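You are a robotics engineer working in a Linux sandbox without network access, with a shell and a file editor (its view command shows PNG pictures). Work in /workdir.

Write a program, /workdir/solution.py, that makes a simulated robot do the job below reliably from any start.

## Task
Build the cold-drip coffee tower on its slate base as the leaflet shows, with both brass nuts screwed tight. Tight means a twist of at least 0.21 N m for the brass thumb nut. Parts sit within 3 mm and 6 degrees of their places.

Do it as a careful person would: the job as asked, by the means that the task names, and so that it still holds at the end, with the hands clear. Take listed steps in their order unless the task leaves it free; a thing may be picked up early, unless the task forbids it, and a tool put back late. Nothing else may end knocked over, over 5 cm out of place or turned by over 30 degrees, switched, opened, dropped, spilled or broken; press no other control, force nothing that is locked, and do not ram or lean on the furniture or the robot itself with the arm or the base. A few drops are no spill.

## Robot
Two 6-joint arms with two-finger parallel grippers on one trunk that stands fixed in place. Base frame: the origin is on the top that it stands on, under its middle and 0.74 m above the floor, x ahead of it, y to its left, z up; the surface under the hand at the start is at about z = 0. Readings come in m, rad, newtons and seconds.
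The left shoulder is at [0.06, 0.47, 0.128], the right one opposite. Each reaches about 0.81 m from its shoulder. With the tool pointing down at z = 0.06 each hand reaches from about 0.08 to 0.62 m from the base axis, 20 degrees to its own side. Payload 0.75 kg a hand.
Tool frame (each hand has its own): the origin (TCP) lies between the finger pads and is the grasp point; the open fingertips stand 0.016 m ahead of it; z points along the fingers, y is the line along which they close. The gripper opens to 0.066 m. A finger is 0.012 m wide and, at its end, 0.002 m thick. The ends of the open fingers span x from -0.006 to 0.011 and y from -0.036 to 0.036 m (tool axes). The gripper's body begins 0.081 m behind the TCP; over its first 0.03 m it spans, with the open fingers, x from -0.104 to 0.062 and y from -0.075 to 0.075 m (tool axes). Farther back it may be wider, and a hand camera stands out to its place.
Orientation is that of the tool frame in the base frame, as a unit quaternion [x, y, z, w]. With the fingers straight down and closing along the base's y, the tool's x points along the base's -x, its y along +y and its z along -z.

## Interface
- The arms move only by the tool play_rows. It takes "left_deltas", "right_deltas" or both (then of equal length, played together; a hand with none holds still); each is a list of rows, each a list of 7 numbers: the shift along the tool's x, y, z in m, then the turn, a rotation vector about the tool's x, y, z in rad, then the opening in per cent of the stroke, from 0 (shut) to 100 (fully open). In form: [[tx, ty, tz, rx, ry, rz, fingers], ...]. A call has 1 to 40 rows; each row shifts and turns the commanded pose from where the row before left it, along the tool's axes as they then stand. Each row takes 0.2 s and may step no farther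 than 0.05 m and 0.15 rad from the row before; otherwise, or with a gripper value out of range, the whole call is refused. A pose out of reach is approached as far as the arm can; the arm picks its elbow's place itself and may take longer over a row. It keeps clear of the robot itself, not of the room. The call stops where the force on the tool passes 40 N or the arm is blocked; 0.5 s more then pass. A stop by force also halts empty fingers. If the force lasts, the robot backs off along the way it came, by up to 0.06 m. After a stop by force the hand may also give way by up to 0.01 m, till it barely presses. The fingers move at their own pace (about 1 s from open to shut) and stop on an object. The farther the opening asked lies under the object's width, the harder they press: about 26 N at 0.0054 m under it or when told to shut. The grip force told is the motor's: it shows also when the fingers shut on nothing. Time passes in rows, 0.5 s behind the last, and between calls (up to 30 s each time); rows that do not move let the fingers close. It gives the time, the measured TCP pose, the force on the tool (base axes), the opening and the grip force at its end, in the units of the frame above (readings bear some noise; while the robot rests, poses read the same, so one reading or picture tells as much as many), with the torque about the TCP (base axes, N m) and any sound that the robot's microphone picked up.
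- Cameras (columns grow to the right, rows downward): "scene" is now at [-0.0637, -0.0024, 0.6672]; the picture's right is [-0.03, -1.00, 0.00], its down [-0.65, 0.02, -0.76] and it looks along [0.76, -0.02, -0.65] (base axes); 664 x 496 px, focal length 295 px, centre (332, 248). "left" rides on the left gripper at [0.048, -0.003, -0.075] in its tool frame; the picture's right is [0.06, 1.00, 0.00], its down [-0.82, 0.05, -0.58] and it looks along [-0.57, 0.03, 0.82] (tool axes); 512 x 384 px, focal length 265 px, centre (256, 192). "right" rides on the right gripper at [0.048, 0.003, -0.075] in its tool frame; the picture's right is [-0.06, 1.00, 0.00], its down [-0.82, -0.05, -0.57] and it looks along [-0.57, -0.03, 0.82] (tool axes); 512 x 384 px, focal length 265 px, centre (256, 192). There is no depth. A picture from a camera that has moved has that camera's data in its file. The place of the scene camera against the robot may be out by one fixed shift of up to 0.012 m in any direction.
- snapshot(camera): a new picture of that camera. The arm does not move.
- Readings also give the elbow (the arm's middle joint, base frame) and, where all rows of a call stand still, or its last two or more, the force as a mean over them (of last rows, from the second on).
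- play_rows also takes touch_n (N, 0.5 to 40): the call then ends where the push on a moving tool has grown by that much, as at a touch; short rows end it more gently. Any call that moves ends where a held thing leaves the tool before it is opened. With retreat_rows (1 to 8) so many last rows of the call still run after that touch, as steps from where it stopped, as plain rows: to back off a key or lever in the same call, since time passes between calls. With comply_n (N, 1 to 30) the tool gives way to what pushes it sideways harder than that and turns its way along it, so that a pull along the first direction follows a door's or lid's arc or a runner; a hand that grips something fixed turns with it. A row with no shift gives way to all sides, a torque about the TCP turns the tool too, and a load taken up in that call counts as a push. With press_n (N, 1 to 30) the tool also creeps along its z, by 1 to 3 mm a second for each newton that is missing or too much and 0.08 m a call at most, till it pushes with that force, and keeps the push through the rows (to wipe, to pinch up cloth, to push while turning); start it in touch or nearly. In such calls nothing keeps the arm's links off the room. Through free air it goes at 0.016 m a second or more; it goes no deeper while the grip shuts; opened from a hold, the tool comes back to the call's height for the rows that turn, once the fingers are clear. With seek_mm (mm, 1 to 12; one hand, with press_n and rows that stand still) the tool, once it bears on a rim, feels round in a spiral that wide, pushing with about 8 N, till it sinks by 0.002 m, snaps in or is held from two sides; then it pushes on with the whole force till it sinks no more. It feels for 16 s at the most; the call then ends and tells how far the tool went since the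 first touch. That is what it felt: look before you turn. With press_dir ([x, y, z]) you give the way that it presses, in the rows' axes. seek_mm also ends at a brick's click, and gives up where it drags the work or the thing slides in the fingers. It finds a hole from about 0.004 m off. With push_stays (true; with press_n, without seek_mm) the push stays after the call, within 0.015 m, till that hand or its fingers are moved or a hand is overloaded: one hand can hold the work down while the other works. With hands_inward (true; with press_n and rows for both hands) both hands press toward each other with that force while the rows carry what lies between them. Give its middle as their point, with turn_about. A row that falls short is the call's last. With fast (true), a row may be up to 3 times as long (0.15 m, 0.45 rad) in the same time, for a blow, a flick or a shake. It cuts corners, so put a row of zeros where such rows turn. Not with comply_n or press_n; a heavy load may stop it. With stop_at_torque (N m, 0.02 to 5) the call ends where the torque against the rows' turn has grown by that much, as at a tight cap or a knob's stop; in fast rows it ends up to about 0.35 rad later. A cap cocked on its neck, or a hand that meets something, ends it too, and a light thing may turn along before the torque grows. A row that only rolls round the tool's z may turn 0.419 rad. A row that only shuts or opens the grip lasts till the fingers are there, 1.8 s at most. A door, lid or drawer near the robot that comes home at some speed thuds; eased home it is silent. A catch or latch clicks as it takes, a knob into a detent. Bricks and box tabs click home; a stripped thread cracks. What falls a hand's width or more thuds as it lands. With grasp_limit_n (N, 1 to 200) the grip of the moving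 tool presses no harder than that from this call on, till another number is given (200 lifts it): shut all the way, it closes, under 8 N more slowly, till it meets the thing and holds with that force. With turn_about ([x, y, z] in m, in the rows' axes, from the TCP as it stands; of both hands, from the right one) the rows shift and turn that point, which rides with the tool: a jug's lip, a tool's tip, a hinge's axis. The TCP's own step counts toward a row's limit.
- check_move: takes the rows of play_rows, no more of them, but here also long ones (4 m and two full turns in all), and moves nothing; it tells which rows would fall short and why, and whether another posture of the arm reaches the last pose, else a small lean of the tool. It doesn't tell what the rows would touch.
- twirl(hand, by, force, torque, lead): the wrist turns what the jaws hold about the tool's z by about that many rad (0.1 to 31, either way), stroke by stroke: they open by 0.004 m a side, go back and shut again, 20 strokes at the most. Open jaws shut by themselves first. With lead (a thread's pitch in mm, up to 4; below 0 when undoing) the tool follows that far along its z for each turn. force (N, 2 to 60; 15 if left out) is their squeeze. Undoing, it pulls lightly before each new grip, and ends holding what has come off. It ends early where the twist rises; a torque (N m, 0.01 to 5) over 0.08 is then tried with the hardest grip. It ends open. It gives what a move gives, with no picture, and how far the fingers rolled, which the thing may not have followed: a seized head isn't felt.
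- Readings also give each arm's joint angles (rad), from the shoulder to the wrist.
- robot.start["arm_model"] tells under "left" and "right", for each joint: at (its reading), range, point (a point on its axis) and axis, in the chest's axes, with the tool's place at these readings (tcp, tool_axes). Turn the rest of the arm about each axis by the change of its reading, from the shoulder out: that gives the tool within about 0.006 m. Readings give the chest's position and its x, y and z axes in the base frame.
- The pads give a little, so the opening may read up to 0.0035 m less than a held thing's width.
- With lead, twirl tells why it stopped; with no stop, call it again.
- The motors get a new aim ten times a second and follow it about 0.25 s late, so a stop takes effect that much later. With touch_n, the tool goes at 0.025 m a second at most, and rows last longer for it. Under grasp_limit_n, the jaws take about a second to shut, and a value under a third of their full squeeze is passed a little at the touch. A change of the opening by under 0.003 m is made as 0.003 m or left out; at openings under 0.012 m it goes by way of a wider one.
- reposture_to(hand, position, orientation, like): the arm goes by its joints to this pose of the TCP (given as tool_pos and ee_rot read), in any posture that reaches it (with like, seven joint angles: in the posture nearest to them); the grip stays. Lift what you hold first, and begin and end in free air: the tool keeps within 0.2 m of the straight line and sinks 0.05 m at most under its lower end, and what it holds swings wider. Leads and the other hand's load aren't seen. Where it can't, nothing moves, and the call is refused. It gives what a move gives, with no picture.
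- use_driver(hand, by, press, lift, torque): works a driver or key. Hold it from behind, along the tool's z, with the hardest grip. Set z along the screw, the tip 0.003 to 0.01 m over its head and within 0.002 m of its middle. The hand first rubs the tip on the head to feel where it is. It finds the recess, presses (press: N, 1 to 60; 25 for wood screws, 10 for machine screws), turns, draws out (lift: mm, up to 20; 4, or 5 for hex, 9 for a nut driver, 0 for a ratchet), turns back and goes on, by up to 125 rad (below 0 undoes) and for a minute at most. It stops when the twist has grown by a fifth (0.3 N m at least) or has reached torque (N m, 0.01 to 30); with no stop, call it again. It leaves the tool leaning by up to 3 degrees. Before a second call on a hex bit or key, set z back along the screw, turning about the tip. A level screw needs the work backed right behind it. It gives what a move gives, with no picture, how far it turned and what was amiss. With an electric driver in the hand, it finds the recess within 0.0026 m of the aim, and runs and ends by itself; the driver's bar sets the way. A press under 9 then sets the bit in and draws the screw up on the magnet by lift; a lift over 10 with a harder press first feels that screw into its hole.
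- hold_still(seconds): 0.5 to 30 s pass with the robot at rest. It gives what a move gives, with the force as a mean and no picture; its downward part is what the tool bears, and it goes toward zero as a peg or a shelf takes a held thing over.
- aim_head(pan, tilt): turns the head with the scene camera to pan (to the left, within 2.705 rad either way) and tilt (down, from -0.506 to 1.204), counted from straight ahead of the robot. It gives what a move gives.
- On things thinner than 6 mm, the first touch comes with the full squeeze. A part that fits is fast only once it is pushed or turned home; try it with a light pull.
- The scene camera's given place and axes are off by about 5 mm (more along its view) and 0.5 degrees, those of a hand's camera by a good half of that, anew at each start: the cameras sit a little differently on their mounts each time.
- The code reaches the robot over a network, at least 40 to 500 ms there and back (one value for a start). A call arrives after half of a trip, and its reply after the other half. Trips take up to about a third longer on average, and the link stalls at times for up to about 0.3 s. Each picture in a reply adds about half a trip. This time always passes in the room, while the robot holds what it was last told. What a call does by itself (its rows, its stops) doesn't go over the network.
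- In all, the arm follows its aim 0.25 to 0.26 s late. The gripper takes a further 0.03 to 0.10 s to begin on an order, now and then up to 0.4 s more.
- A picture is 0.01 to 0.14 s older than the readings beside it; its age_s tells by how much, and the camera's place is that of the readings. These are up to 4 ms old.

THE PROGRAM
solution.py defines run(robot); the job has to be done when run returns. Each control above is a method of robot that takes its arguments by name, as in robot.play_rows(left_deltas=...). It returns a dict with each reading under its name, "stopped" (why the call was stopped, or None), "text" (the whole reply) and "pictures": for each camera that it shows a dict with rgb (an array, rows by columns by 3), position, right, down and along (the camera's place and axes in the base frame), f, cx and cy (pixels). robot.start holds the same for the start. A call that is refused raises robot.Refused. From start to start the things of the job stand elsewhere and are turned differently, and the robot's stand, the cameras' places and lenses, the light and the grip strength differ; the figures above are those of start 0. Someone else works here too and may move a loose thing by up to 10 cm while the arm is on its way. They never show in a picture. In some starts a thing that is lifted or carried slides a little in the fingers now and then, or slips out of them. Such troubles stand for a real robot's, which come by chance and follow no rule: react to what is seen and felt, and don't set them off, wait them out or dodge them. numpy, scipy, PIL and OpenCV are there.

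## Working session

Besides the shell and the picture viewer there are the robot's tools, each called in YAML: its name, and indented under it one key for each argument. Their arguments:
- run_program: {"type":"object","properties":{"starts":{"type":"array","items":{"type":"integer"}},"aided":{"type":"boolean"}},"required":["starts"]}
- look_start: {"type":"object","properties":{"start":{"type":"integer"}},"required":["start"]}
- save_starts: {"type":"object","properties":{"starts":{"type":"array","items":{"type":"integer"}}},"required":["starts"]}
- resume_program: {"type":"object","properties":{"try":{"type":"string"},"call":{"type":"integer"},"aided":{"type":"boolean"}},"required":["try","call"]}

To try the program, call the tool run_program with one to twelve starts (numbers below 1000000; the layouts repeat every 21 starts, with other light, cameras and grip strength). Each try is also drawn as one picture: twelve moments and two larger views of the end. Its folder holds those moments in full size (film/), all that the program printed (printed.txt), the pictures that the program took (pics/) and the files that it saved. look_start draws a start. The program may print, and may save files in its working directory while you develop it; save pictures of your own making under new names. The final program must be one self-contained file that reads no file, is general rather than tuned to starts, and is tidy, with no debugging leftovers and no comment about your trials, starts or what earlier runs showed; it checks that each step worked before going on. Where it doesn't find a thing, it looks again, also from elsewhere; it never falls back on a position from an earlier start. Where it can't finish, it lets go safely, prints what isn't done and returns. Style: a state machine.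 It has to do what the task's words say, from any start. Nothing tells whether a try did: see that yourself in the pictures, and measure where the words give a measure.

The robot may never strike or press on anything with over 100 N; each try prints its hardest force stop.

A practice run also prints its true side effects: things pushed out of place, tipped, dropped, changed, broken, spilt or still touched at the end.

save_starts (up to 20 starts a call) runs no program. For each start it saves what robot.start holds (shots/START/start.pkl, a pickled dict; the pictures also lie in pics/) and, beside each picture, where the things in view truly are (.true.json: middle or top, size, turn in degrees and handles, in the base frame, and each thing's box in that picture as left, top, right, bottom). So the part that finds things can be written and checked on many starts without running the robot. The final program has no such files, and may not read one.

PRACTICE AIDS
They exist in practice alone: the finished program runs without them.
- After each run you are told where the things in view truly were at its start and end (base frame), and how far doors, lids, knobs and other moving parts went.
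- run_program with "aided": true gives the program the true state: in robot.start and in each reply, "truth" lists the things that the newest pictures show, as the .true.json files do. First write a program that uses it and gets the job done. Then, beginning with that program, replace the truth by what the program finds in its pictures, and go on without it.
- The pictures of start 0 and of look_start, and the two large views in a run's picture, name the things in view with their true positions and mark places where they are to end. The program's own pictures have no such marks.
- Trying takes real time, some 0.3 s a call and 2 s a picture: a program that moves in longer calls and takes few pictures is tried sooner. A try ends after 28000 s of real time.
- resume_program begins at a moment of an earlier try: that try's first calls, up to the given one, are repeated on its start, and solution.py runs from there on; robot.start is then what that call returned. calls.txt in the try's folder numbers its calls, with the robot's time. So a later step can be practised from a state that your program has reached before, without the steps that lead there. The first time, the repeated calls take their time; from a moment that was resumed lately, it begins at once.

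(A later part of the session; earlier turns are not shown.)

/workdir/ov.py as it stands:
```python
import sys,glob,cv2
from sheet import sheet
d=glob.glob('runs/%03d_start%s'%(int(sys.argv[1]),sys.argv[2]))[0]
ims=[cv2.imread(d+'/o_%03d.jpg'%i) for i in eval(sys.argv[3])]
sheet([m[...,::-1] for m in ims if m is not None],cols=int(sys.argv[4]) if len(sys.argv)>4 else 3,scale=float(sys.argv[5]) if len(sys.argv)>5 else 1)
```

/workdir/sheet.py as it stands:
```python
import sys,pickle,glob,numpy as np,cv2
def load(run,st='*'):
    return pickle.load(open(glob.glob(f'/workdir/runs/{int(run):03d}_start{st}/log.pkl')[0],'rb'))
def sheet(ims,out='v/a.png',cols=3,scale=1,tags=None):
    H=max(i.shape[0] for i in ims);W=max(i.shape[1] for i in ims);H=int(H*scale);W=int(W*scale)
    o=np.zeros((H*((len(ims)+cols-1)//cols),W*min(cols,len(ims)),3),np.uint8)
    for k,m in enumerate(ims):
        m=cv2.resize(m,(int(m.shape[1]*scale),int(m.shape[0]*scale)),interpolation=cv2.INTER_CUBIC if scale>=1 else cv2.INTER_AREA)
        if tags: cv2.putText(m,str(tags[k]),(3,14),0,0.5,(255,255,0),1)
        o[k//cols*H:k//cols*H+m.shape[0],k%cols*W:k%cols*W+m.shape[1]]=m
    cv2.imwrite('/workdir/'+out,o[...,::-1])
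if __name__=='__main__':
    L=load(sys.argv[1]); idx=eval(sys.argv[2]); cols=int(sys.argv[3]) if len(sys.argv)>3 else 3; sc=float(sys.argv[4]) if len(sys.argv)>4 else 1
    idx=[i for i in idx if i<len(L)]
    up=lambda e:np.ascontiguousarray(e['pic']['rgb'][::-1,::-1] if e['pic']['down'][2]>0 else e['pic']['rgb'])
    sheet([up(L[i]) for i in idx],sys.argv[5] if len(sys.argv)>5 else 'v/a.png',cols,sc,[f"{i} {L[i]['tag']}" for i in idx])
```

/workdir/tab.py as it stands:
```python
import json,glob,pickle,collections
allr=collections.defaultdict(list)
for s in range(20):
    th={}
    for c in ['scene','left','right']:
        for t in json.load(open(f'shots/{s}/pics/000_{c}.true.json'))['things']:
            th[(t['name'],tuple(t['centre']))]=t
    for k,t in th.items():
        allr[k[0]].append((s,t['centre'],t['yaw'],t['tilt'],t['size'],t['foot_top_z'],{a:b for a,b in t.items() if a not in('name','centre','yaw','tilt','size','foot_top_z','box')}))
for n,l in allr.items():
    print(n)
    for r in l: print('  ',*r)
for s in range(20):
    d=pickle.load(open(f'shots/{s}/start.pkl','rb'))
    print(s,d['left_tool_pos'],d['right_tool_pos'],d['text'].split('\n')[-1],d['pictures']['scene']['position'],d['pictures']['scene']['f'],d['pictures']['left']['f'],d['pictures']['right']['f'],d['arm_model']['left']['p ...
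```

```bash
cd /workdir && ls runs runs/015_start9 | head -120; python3 tab.py | head -60
```

```text
runs:
002_start1
003_start0
004_start0
005_start0
006_start0
007_start0
007_start7
008_start0
008_start19
009_start1
009_start2
009_start3
009_start4
010_start1
010_start11
010_start12
010_start17
010_start18
010_start2
010_start3
010_start4
010_start5
010_start7
010_start8
010_start9
011_start0
011_start1
011_start2
012_start0
013_start0
013_start1
013_start2
014_start9
015_start9
016_start9

runs/015_start9:
calls.txt
film
film.png
log.txt
o
o_002.jpg
o_003.jpg
o_004.jpg
o_005.jpg
o_006.jpg
o_007.jpg
o_008.jpg
o_009.jpg
o_010.jpg
o_011.jpg
o_012.jpg
o_013.jpg
o_014.jpg
o_015.jpg
o_016.jpg
o_017.jpg
o_018.jpg
o_019.jpg
o_020.jpg
o_021.jpg
o_022.jpg
o_023.jpg
o_024.jpg
o_025.jpg
o_026.jpg
o_027.jpg
o_028.jpg
o_029.jpg
o_030.jpg
o_031.jpg
o_032.jpg
o_033.jpg
o_034.jpg
o_035.jpg
o_036.jpg
o_037.jpg
o_038.jpg
o_039.jpg
o_040.jpg
o_041.jpg
o_042.jpg
o_043.jpg
o_044.jpg
o_045.jpg
o_046.jpg
o_047.jpg
o_048.jpg
o_049.jpg
o_050.jpg
o_051.jpg
o_052.jpg
o_053.jpg
o_054.jpg
o_055.jpg
o_056.jpg
o_057.jpg
o_058.jpg
o_059.jpg
o_060.jpg
o_061.jpg
o_062.jpg
o_063.jpg
o_064.jpg
o_065.jpg
pics
printed.txt
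rec.pkl
solution.py
slate tower base
   0 [0.469, -0.029, 0.013] 146.0 0 [0.19, 0.12, 0.027] [0.0, 0.027] {}
   1 [0.509, -0.001, 0.013] -63.0 0 [0.19, 0.12, 0.027] [0.0, 0.027] {}
   2 [0.443, -0.109, 0.013] 95.0 0 [0.19, 0.12, 0.027] [0.0, 0.027] {}
   3 [0.587, 0.032, 0.013] -21.0 0 [0.19, 0.12, 0.027] [0.0, 0.027] {}
   4 [0.55, -0.033, 0.013] -114.0 0 [0.19, 0.12, 0.027] [0.0, 0.027] {}
   5 [0.5, 0.047, 0.013] -164.0 0 [0.19, 0.12, 0.027] [0.0, 0.027] {}
   6 [0.503, 0.037, 0.013] 106.0 0 [0.19, 0.12, 0.027] [0.0, 0.027] {}
   7 [0.503, -0.029, 0.013] -16.0 0 [0.19, 0.12, 0.027] [0.0, 0.027] {}
   8 [0.56, -0.015, 0.013] 25.0 0 [0.19, 0.12, 0.027] [0.0, 0.027] {}
   9 [0.493, -0.021, 0.013] -162.0 0 [0.19, 0.12, 0.027] [0.0, 0.027] {}
   10 [0.496, 0.002, 0.013] 76.0 0 [0.19, 0.12, 0.027] [0.0, 0.027] {}
   11 [0.556, 0.135, 0.013] 163.0 0 [0.19, 0.12, 0.027] [0.0, 0.027] {}
   12 [0.501, 0.051, 0.013] -66.0 0 [0.19, 0.12, 0.027] [0.0, 0.027] {}
   13 [0.575, 0.001, 0.013] 173.0 0 [0.19, 0.12, 0.027] [0.0, 0.027] {}
   14 [0.5, 0.067, 0.013] 99.0 0 [0.19, 0.12, 0.027] [0.0, 0.027] {}
   15 [0.456, 0.063, 0.013] -175.0 0 [0.19, 0.12, 0.027] [0.0, 0.027] {}
   16 [0.534, -0.029, 0.013] -150.0 0 [0.19, 0.12, 0.027] [0.0, 0.027] {}
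   17 [0.565, 0.029, 0.013] -23.0 0 [0.19, 0.12, 0.027] [0.0, 0.027] {}
   18 [0.555, -0.052, 0.013] -20.0 0 [0.19, 0.12, 0.027] [0.0, 0.027] {}
   19 [0.485, -0.042, 0.013] 161.0 0 [0.19, 0.12, 0.027] [0.0, 0.027] {}
cherry post
   0 [0.479, -0.411, 0.026] 93.0 90 [0.02, 0.02, 0.222] [0.016, 0.036] {}
   0 [0.477, -0.361, 0.026] 93.0 90 [0.02, 0.02, 0.222] [0.016, 0.036] {}
   1 [0.541, -0.436, 0.026] 104.0 90 [0.02, 0.02, 0.222] [0.016, 0.036] {}
   1 [0.529, -0.387, 0.026] 104.0 90 [0.02, 0.02, 0.222] [0.016, 0.036] {}
   2 [0.402, -0.525, 0.026] 88.0 90 [0.02, 0.02, 0.222] [0.016, 0.036] {}
   2 [0.403, -0.475, 0.026] 88.0 90 [0.02, 0.02, 0.222] [0.016, 0.036] {}
   3 [0.611, -0.379, 0.026] 115.0 90 [0.02, 0.02, 0.222] [0.016, 0.036] {}
   3 [0.59, -0.334, 0.026] 115.0 90 [0.02, 0.02, 0.222] [0.016, 0.036] {}
   4 [0.464, -0.417, 0.026] 86.0 90 [0.02, 0.02, 0.222] [0.016, 0.036] {}
   4 [0.468, -0.367, 0.026] 86.0 90 [0.02, 0.02, 0.222] [0.016, 0.036] {}
   5 [0.442, -0.348, 0.026] 79.0 90 [0.02, 0.02, 0.222] [0.016, 0.036] {}
   5 [0.451, -0.298, 0.026] 79.0 90 [0.02, 0.02, 0.222] [0.016, 0.036] {}
   6 [0.535, -0.37, 0.026] 82.0 90 [0.02, 0.02, 0.222] [0.016, 0.036] {}
   6 [0.542, -0.32, 0.026] 82.0 90 [0.02, 0.02, 0.222] [0.016, 0.036] {}
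   7 [0.505, -0.408, 0.026] 93.0 90 [0.02, 0.02, 0.222] [0.016, 0.036] {}
   7 [0.502, -0.358, 0.026] 93.0 90 [0.02, 0.02, 0.222] [0.016, 0.036] {}
   8 [0.495, -0.386, 0.026] 102.0 90 [0.02, 0.02, 0.222] [0.016, 0.036] {}
   8 [0.485, -0.337, 0.026] 102.0 90 [0.02, 0.02, 0.222] [0.016, 0.036] {}
   9 [0.502, -0.411, 0.026] 86.0 90 [0.02, 0.02, 0.222] [0.016, 0.036] {}
   9 [0.505, -0.361, 0.026] 86.0 90 [0.02, 0.02, 0.222] [0.016, 0.036] {}
   10 [0.563, -0.433, 0.026] 103.0 90 [0.02, 0.02, 0.222] [0.016, 0.036] {}
   10 [0.552, -0.385, 0.026] 103.0 90 [0.02, 0.02, 0.222] [0.016, 0.036] {}
   11 [0.558, -0.316, 0.026] 107.0 90 [0.02, 0.02, 0.222] [0.016, 0.036] {}
   11 [0.543, -0.269, 0.026] 107.0 90 [0.02, 0.02, 0.222] [0.016, 0.036] {}
   12 [0.45, -0.327, 0.026] 89.0 90 [0.02, 0.02, 0.222] [0.016, 0.036] {}
   12 [0.452, -0.277, 0.026] 89.0 90 [0.02, 0.02, 0.222] [0.016, 0.036] {}
   13 [0.551, -0.359, 0.026] 98.0 90 [0.02, 0.02, 0.222] [0.016, 0.036] {}
   13 [0.543, -0.31, 0.026] 98.0 90 [0.02, 0.02, 0.222] [0.016, 0.036] {}
   14 [0.5, -0.378, 0.026] 98.0 90 [0.02, 0.02, 0.222] [0.016, 0.036] {}
   14 [0.493, -0.328, 0.026] 98.0 90 [0.02, 0.02, 0.222] [0.016, 0.036] {}
   15 [0.604, -0.335, 0.026] 105.0 90 [0.02, 0.02, 0.222] [0.016, 0.036] {}
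   15 [0.591, -0.287, 0.026] 105.0 90 [0.02, 0.02, 0.222] [0.016, 0.036] {}
   16 [0.543, -0.393, 0.026] 90.0 90 [0.02, 0.02, 0.222] [0.016, 0.036] {}
   16 [0.543, -0.343, 0.026] 90.0 90 [0.02, 0.02, 0.222] [0.016, 0.036] {}
   17 [0.521, -0.408, 0.026] 89.0 90 [0.02, 0.02, 0.222] [0.016, 0.036] {}
   17 [0.521, -0.358, 0.026] 89.0 90 [0.02, 0.02, 0.222] [0.016, 0.036] {}
   18 [0.541, -0.429, 0.026] 98.0 90 [0.02, 0.02, 0.222] [0.016, 0.036] {}
   18 [0.534, -0.38, 0.026] 98.0 90 [0.02, 0.02, 0.222] [0.016, 0.036] {}Traceback (most recent call last):
  File "/workdir/tab.py", line 15, in <module>
    print(s,d['left_tool_pos'],d['right_tool_pos'],d['text'].split('\n')[-1],d['pictures']['scene']['position'],d['pictures']['scene']['f'],d['pictures']['left']['f'],d['pictures']['right']['f'],d['arm_model']['left']['point'][0])
    ~~~~~^^^^^^^^^^^^^^^^^^^^^^^^^^^^^^^^^^^^^^^^^^^^^^^^^^^^^^^^^^^^^^^^^^^^^^^^^^^^^^^^^^^^^^^^^^^^^^^^^^^^^^^^^^^^^^^^^^^^^^^^^^^^^^^^^^^^^^^^^^^^^^^^^^^^^^^^^^^^^^^^^^^^^^^^^^^^^^^^^^^^^^^^^^^^^^^^^^^^^^^^^^^^^^^^^^^^^^^^^^^^^
BrokenPipeError: [Errno 32] Broken pipe
```

View /workdir/start0/pics/000_scene.png

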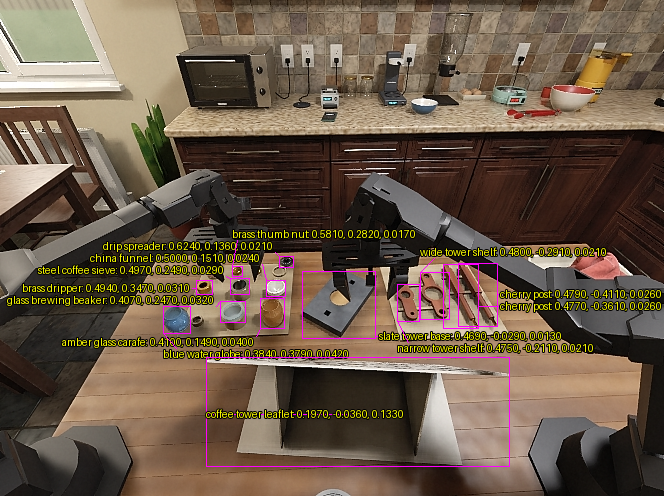

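```bash
cd /workdir && grep -n "=====\|RESULT" runs/015_start9/log.txt | cut -c1-220; python3 ov.py 15 9 "[14,15,25,26,27,28,29,30,34,35,36,37]" 4 0.9
```

```text
19:  23 ===== ('post', 65.0, 26.4) right  1.3 b  -3 l 23 r0 q3 1.99 q4 -0.14 q5 0.44  1.0 b  18 l 66 r1 q3 1.33 q4 -1.46 q5 0.49
49:  58 RESULT [ 0.9  0.4 -0.3  0.2 -0.2 -1. ] {'name': 'cherry post', 'centre': [0.554, -0.001, 0.119], 'size': [0.02, 0.02, 0.222], 'yaw': -73.0, 'tilt': 0, 'foot_top_z': [0.008, 0.23]}
50:  58 ===== ('post', -65.0, 26.4) right  1.0 b  -3 l 23 r0 q3 1.94 q4 -0.23 q5 0.47  0.5 b 108 l 66 r1 q3 1.46 q4  1.33 q5 1.13
76:  89 RESULT [-0.1  1.  -0.5  0.1  0.2  0.4] {'name': 'cherry post', 'centre': [0.431, -0.042, 0.119], 'size': [0.02, 0.02, 0.222], 'yaw': 18.0, 'tilt': 0, 'foot_top_z': [0.008, 0.23]}
77:  89 ===== ('carafe', 0, 21) left  0.8 b  29 l 50 r0 q3 1.70 q4  0.91 q5 1.22  1.3 b -71 l 50 r0 q3 1.27 q4 -0.85 q5 0.55
107: 126 RESULT [ 0.  -2.   2.6 -6.   0.6  0.1] {'name': 'amber glass carafe', 'centre': [0.493, -0.021, 0.055], 'size': [0.056, 0.056, 0.063], 'yaw': 148.0, 'tilt': 7, 'foot_top_z': [0.019, 0.091]}
108: 126 ===== ('funnel', 0, 66.4) left  0.9 b  29 l 50 r1 q3 1.39 q4  0.99 q5 1.06  2.3 b -72 l 50 r1 q3 1.29 q4 -0.86 q5 0.55
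130: 153 RESULT [1.6 3.5 2.1 0.8 1.1 0.1] {'name': 'china funnel', 'centre': [0.493, -0.017, 0.085], 'size': [0.052, 0.052, 0.03], 'yaw': 82.0, 'tilt': 7, 'foot_top_z': [0.067, 0.104]}
131: 153 ===== ('wide shelf', 0, 126.4) right  1.2 b  -3 l 35 r0 q3 2.17 q4 -0.92 q5 0.38  0.9 b  18 l 35 r0 q3 1.40 q4 -0.44 q5 0.82
176: 204 RESULT [-0.1  0.3  0.7  0.1 -0.1  0. ] {'name': 'wide tower shelf', 'centre': [0.493, -0.021, 0.132], 'size': [0.162, 0.066, 0.01], 'yaw': -162.0, 'tilt': 0, 'foot_top_z': [0.127, 0.137]}
177: 204 ===== ('beaker', 0, 103.2) left  1.1 b  59 l 50 r1 q3 1.85 q4  0.77 q5 1.38  2.5 b -72 l 50 r1 q3 1.21 q4 -0.72 q5 0.66
207: 243 RESULT [-0.2  2.4  1.2 -0.8  0.9  0.2] {'name': 'glass brewing beaker', 'centre': [0.493, -0.023, 0.153], 'size': [0.058, 0.058, 0.046], 'yaw': -6.0, 'tilt': 58, 'foot_top_z': [0.106, 0.2]}
208: 243 ===== ('sieve', 0, 118.0) left  0.5 b  59 l 50 r1 q3 1.61 q4  0.84 q5 1.34  2.0 b -72 l 50 r1 q3 1.18 q4 -0.69 q5 0.69
233: 274 RESULT [-0.2 -0.5  2.3 -0.5  0.1 -0.1] {'name': 'steel coffee sieve', 'centre': [0.492, -0.022, 0.141], 'size': [0.05, 0.05, 0.04], 'yaw': -35.0, 'tilt': 0, 'foot_top_z': [0.121, 0.161]}
234: 274 ===== ('spreader', 0, 150.2) left  1.6 b -45 l 42 r1 q3 1.17 q4 -0.43 q5 0.48  1.2 b -72 l 42 r1 q3 0.97 q4 -0.46 q5 0.91
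260: 304 RESULT [ 0.7 -2.7  1.6 -2.  -0.6  0. ] {'name': 'drip spreader', 'centre': [0.493, -0.023, 0.166], 'size': [0.044, 0.044, 0.025], 'yaw': 43.0, 'tilt': 0, 'foot_top_z': [0.154, 0.179]}
261: 304 ===== ('narrow shelf', 0, 206.4) right  0.8 b  -3 l 35 r0 q3 1.87 q4 -0.76 q5 0.54  0.9 b  17 l 35 r0 q3 1.04 q4 -0.35 q5 1.10
289: 338 RESULT [ 0.7  0.2  0.7  0.5 -0.1 -0.3] {'name': 'narrow tower shelf', 'centre': [0.493, -0.021, 0.212], 'size': [0.162, 0.046, 0.01], 'yaw': -162.0, 'tilt': 0, 'foot_top_z': [0.207, 0.217]}
290: 338 ===== ('nut', 65.0, 216.4) left  0.7 b  45 l 50 r0 q3 1.10 q4  0.90 q5 1.23  1.1 b -42 l 50 r0 q3 0.84 q4  0.01 q5 0.79
```

View /workdir/v/a.png

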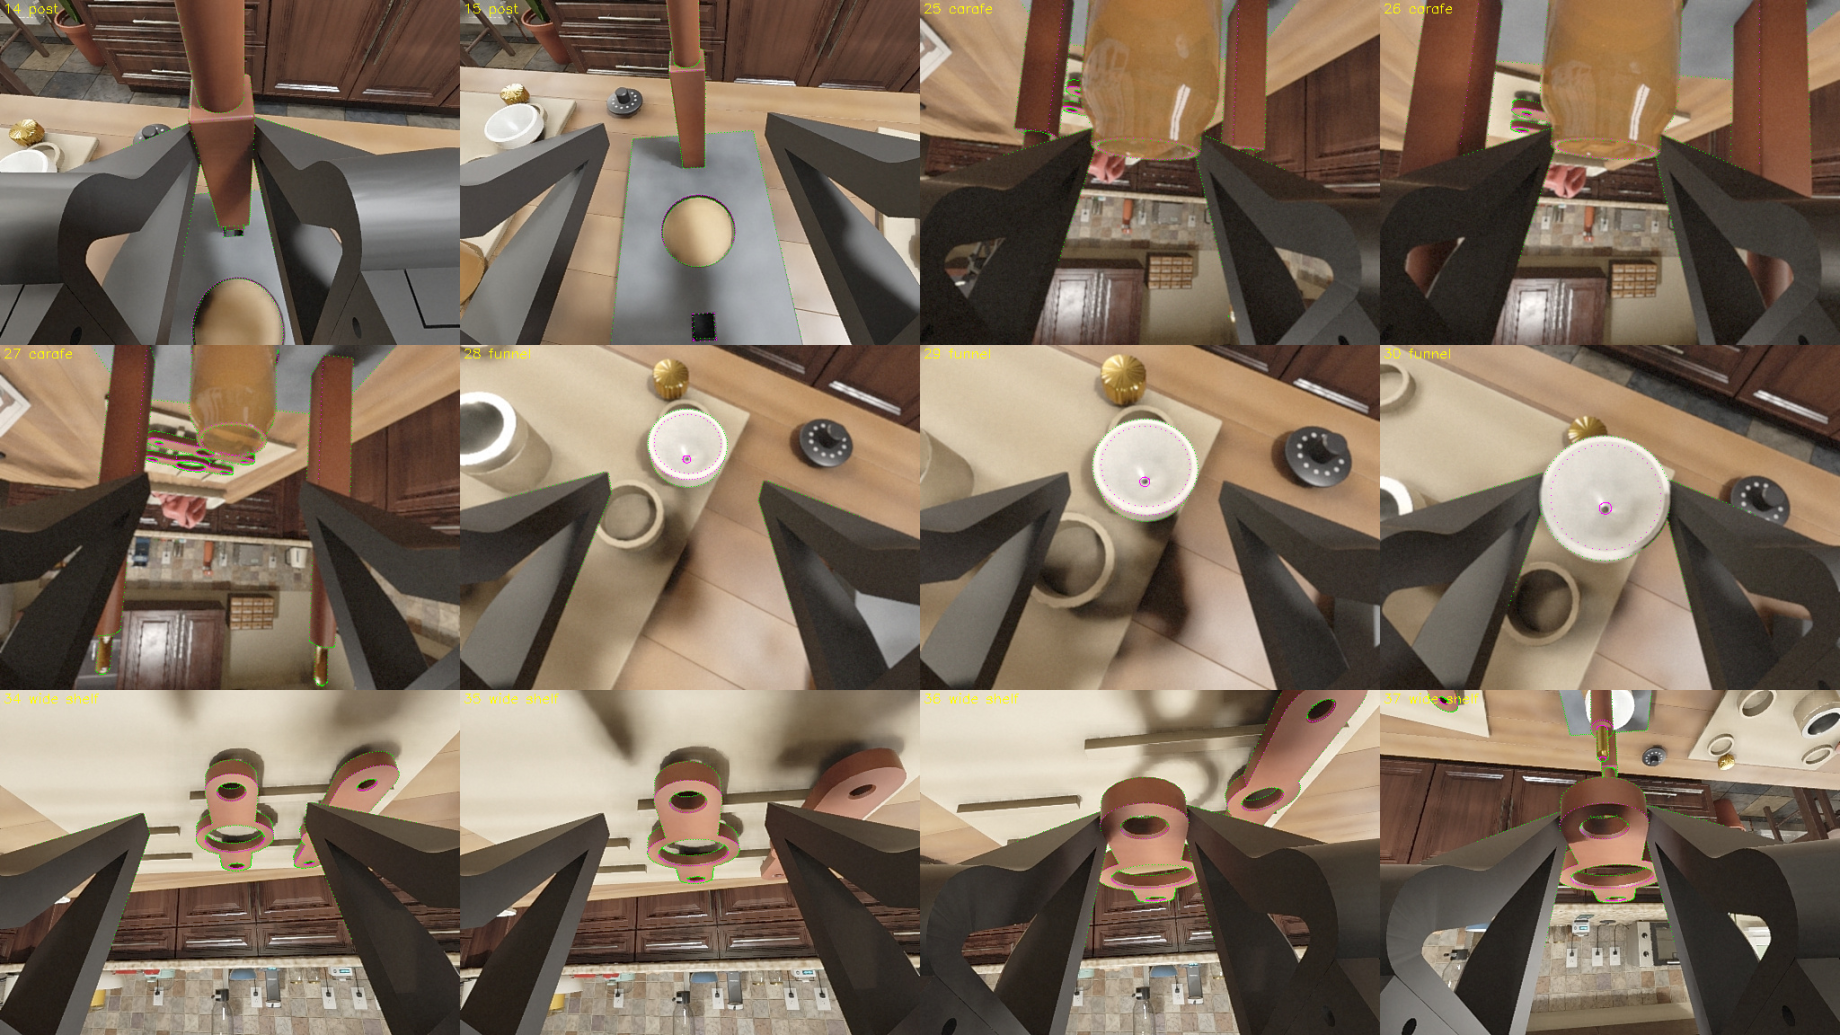

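```bash
cd /workdir && sed -n 77,107p runs/015_start9/log.txt | cut -c1-200; sed -n 177,207p runs/015_start9/log.txt | cut -c1-200; python3 ov.py 15 9 "[40,41,42,43,44,45]" 3 1
```

```text
  89 ===== ('carafe', 0, 21) left  0.8 b  29 l 50 r0 q3 1.70 q4  0.91 q5 1.22  1.3 b -71 l 50 r0 q3 1.27 q4 -0.85 q5 0.55
  93 fit 22 sup 0.78 len 778 | 0.87 base tilt 0.0 err [ 0.1 -0.1  1. ] ttilt 0
  93 fit 22 sup 0.73 len 508 | 0.73 carafe tilt 0.2 err [ 0.5  0.7 -0.2] ttilt 0
  95 fit 23 sup 0.72 len 607 | 0.72 carafe tilt 0.3 err [ 0.6  0.7 -0.3] ttilt 0
  98    nudge 0.0 [ 0.7 -0.1 -0.7  0.1  0.3  0.1] did [ 0.2 -0.1 -1.4] z 79.7 F [ 0.  -1.5  2.1] lead [ 4.3  9.7  5.7  1.1 -5.1  3.5]
  99    nudge 0.0 [ 0.6 -0.   0.2 -0.   0.2  0.2] did [ 1.3  0.3 -1.6] z 78.1 F [-2.1  2.7  1. ] lead [ 2.4  4.  -0.9  1.4 -5.8 -2.1]
 100    nudge 0.0 [-0.3 -0.2  1.4 -0.2  0.1  0.2] did [0.  0.1 0.1] z 78.2 F [ 0.8 -0.1 -2.2] lead [-2.7 -8.1 -5.5 -2.6  4.9 -2.3]
 101    nudge 0.0 [-0.3 -0.3  1.3 -0.2  0.1  0.2] did [-0.1  0.3  0.1] z 78.3 F [ 0.5 -0.7 -3.6] lead [-3.7 -8.9 -7.1 -3.4  5.9 -3.5]
 102    nudge 0.0 [-0.3 -0.5  1.2 -0.2  0.1  0.1] did [-0.8  0.7 -0.1] z 78.2 F [-0.1  1.4 -3.6] lead [-4.4 -9.2 -9.1 -0.4  4.1  2.2]
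 103    nudge 0.0 [ 0.3 -1.   1.3 -0.1  0.2 -0.2] did [ 0.4 -1.   0.9] z 79.1 F [-0.8  1.4 -3.1] lead [-5.  -9.9 -7.2  4.1 -2.8 -0.7]
 105 grip 0.0 -> 45.2 force 11.6
 107 fit 24 sup 0.77 len 711 | 0.77 carafe tilt 1.9 err [1.  0.7 1.3] ttilt 2 grasp [-0.2 -0.2 -0.1 -1.  -0.9  0.8]
 107 fit 24 sup 0.77 len 547 | 0.81 base tilt 0.0 err [ 0.2 -0.1  1. ] ttilt 0
 109 fit 25 sup 0.72 len 719 | 0.72 carafe tilt 0.4 err [-0.   0.5  0.6] ttilt 1 grasp [-0.2 -0.1 -0.  -0.9 -0.6  0.7]
 109 fit 25 sup 0.75 len 1600 | 0.77 base tilt 0.0 err [-0.3 -0.4  1. ] ttilt 0
 111 fit 26 sup 0.71 len 711 | 0.71 carafe tilt 0.8 err [-0.4  1.6  0.9] ttilt 1 grasp [-0.1 -0.2 -0.1 -0.9 -0.3  0.8]
 111 fit 26 sup 0.75 len 1684 | 0.70 base tilt 0.0 err [-0.4 -0.2  1. ] ttilt 0
 112    nudge 0.0 [ 1.3 -0.9 -2.1 -0.6 -0.2  0.3] did [ 3.3 -2.2  0.9] z 33.9 F [ 1.5 -0.6  1.6] lead [ -3.8  12.3   5.   12.3   3.4 -12.6]
 113    nudge 0.0 [-1.   0.7 -2.7 -0.1  0.2 -0. ] did [-0.7  0.3 -1.9] z 32.0 F [-2.1  2.5  0.8] lead [-4.3 10.7  7.9 13.4  2.5 -7.9]
 114    nudge 0.0 [-0.5  0.5 -1.4 -0.2 -0.1 -0.1] did [ 0.3  0.7 -0.7] z 31.3 F [ 0.6 -1.4  1.9] lead [-3.4 11.5  8.5  8.2  3.2 -7.7]
 115    nudge 0.0 [-0.7  0.  -0.9 -0.5  0.3  0.3] did [-1.8 -0.2 -1.3] z 30.0 F [-3.1  1.9  1. ] lead [ 1.9 11.5  6.4  1.7  2.5 -6.6]
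 116    nudge 0.0 [ 0.6  0.1  0.  -0.3 -0.1  0.1] did [ 0.1 -0.   0. ] z 30.0 F [0.2 0.3 1.1] lead [ 2.6 11.5  6.4 -2.9 -2.7 -6. ]
 117    nudge 0.0 [ 0.5  0.2  0.  -0.3 -0.1  0.1] did [ 0. -0. -0.] z 30.0 F [0.6 0.1 1.7] lead [ 3.1 11.6  6.6 -4.  -4.1 -5.4]
 118    nudge 0.0 [ 0.5  0.2  0.  -0.3 -0.1  0.1] did [ 0.9 -0.9 -0.6] z 29.3 F [ 2.8 -1.3  0.2] lead [ 3.6 11.2  0.5 11.   8.1 -9.9]
 119    nudge 4.0 [-0.1  0.6 -0.   0.  -0.1 -0.3] did [ 0.  -0.3 -1.4] z 27.9 F [-1.7  0.8  1.5] lead [ 4.2 14.   6.3 -3.9 -3.2  7.5]
 120    nudge 4.0 [-0.1  0.7 -0.   0.1 -0.1 -0.2] did [ 0.9 -1.4  0. ] z 27.9 F [-1.   1.6  3.6] lead [ 4.  16.3 11.5  3.4 -2.6  8.3]
 121    nudge 4.0 [-0.6  1.4 -0.   0.3 -0.  -0.2] did [ 0.5 -0.7  0.2] z 28.1 F [0.3 0.  6.4] lead [ 3.8 19.9 14.5  9.  -1.5 -1.1]
 123 grip 58.8 -> 58.8 force 0.1
 126 fit 27 sup 0.78 len 2143 | 0.78 base tilt 0.0 err [-0.  -0.4  1. ] ttilt 0
 126 fit 27 sup 0.70 len 500 | 0.70 carafe tilt 6.0 err [ 0.4  0.9 -0.3] ttilt 7
 126 RESULT [ 0.  -2.   2.6 -6.   0.6  0.1] {'name': 'amber glass carafe', 'centre': [0.493, -0.021, 0.055], 'size': [0.056, 0.056, 0.063], 'yaw': 148.0, 'tilt': 7, 'foot_top_z': [0.019, 0.091]}
 204 ===== ('beaker', 0, 103.2) left  1.1 b  59 l 50 r1 q3 1.85 q4  0.77 q5 1.38  2.5 b -72 l 50 r1 q3 1.21 q4 -0.72 q5 0.66
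 209 fit 40 sup 0.95 len 550
 209 fit 40 sup 0.63 len 705 | 0.63 beaker tilt 0.8 err [ 1.   1.  -0.1] ttilt 0
 211 fit 41 sup 0.69 len 820 | 0.69 beaker tilt 0.7 err [ 0.9  1.1 -0.1] ttilt 0
 214    nudge 0.0 [-0.7 -0.1  0.3 -0.1 -0.2  0.1] did [-0.6  0.7 -0.6] z 55.0 F [0.3 0.  1.7] lead [-2.3  9.6  5.4 -3.6  0.4 -0.5]
 215    nudge 0.0 [-0.3 -0.6  0.7 -0.2 -0.1 -0.1] did [-1.   0.2 -0.2] z 54.8 F [ 1.6 -0.5 -3.9] lead [-3.  -7.9 -5.3 -0.8  0.8  5.6]
 216    nudge 0.0 [ 0.4 -0.8  0.9 -0.2 -0.  -0.4] did [ 0.4 -1.   0.6] z 55.4 F [ 1.7 -0.9 -3.8] lead [-1.6 -8.4 -5.4  0.   0.2  7.6]
 218 grip 0.0 -> 56.8 force 11.9
 220 fit 42 sup 0.68 len 900 | 0.68 beaker tilt 0.7 err [1.5 0.6 0.5] ttilt 0 grasp [ 0.6 -0.  -0.2 -0.1 -0.9 -0.2]
 220 fit 42 sup 0.91 len 441
 223 fit 43 sup 0.33 len 892 | 0.33 beaker tilt 2.3 err [-5.1 11.  -6.8] ttilt 49 grasp [ 0.6 -0.2 -0.8 -0.4  1.8 -0.5]
 223 fit 43 sup 0.78 len 1899 | 0.66 base tilt 0.0 err [-0.2 -0.3  1. ] ttilt 0
 225 fit 44 sup 0.33 len 877 | 0.33 beaker tilt 2.0 err [-4.7 10.2 -8.5] ttilt 47 grasp [-0.1 -0.5  0.1 -0.7  3.7 -0.6]
 225 fit 44 sup 0.78 len 2055 | 0.89 base tilt 0.0 err [-0.3 -0.2  1. ] ttilt 0
 226    nudge 0.0 [-2.9  1.3 -2.3  1.3  0.5 -0.2] did [-3.1  1.9 -4.2] z 138.3 F [-1.9  1.9  0.3] lead [-2.9 11.1  1.6  3.   1.2 -4.1]
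 227    nudge 0.0 [-0.8  0.   0.6  0.7  0.1  0.1] did [-1.4  0.4 -0.4] z 137.9 F [ 1.9 -2.8 -1.9] lead [ -3.7  -7.4  -5.1   6.9  -1.1 -10.6]
 228    nudge 0.0 [ 0.2 -0.2  0.9  0.6  0.   0.4] did [ 0. -0. -0.] z 137.9 F [ 3.5 -3.4 -1.9] lead [ -4.5  -7.9  -6.2   9.8  -2.8 -14.6]
 229    nudge 0.0 [ 0.2 -0.2  0.9  0.6  0.   0.4] did [ 0.3  0.  -0.2] z 137.7 F [ 6.7 -4.2 -1.1] lead [-4.4 -8.4 -7.2  7.6 -1.6 -7.5]
 230    nudge 0.0 [-0.  -0.3  1.   0.6 -0.1  0.1] did [-0.6 -0.5 -0.3] z 137.5 F [ 5.7 -4.4 -0.7] lead [-2.9 -9.2 -8.2  5.4 -0.8 -3.1]
 231    nudge 0.0 [ 0.4  0.1  1.2  0.5 -0.1  0. ] did [ 0.2  0.3 -0.1] z 137.4 F [ 3.1 -2.6 -2.4] lead [-3.  -9.7 -9.9  6.2 -0.5 -3.4]
 232    nudge 0.0 [ 0.3 -0.1  1.3  0.5 -0.   0. ] did [ 0.2  0.2 -0.1] z 137.3 F [ 1.5 -0.8 -4. ] lead [ -3.  -10.4 -11.3   6.1  -0.2  -4. ]
 233    nudge 4.0 [ 0.1 -0.1 -0.   0.3  0.   0. ] did [-0.5 -0.4 -3.5] z 133.8 F [ 2.3 -1.   2.7] lead [-2.3  9.   2.1  0.4 -1.4 -6.1]
 234    nudge 4.0 [ 0.3  0.1 -0.   0.3  0.2  0.2] did [-0.3  0.  -4.6] z 129.2 F [ 2.3 -1.6  2.2] lead [-2.  10.1 -0.4  2.4 -0.1 -6.3]
 235    nudge 4.0 [ 0.5  0.1 -0.   0.3  0.2  0.3] did [-0.5  0.  -3.7] z 125.5 F [ 3.3 -2.3  3.5] lead [-1.9 12.9 -1.2  4.1 -0.4 -4.9]
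 236    nudge 4.0 [ 0.8  0.1 -0.   0.4  0.2  0.2] did [ 0.8 -0.8 -1.5] z 124.0 F [ 2.  -1.1  4.3] lead [-1.5 15.   5.3  1.8 -0.5 -2.5]
 237    nudge 4.0 [ 0.3  0.5 -0.   0.5  0.4  0.2] did [ 0.3 -0.3 -0.6] z 123.4 F [ 2.  -1.3  4.5] lead [ 0.7 17.3  9.9  4.5 -5.9 -9.1]
 238    nudge 4.0 [ 0.2  0.6 -0.   0.6  0.5  0.3] did [ 0.5 -0.8 -0.5] z 123.0 F [ 1.5 -0.4  6.1] lead [ 1.7 19.2 15.   3.2 -6.7 -5.2]
 240 grip 66.0 -> 66.0 force 0.1
 243 fit 45 sup 0.75 len 2467 | 0.63 base tilt 0.0 err [-0.3  0.1  1. ] ttilt 0
 243 fit 45 sup 0.27 len 604 | 0.27 beaker tilt 1.2 err [ -0.1   4.8 -25.9] ttilt 58
 243 RESULT [-0.2  2.4  1.2 -0.8  0.9  0.2] {'name': 'glass brewing beaker', 'centre': [0.493, -0.023, 0.153], 'size': [0.058, 0.058, 0.046], 'yaw': -6.0, 'tilt': 58, 'foot_top_z': [0.106, 0.2]}
```

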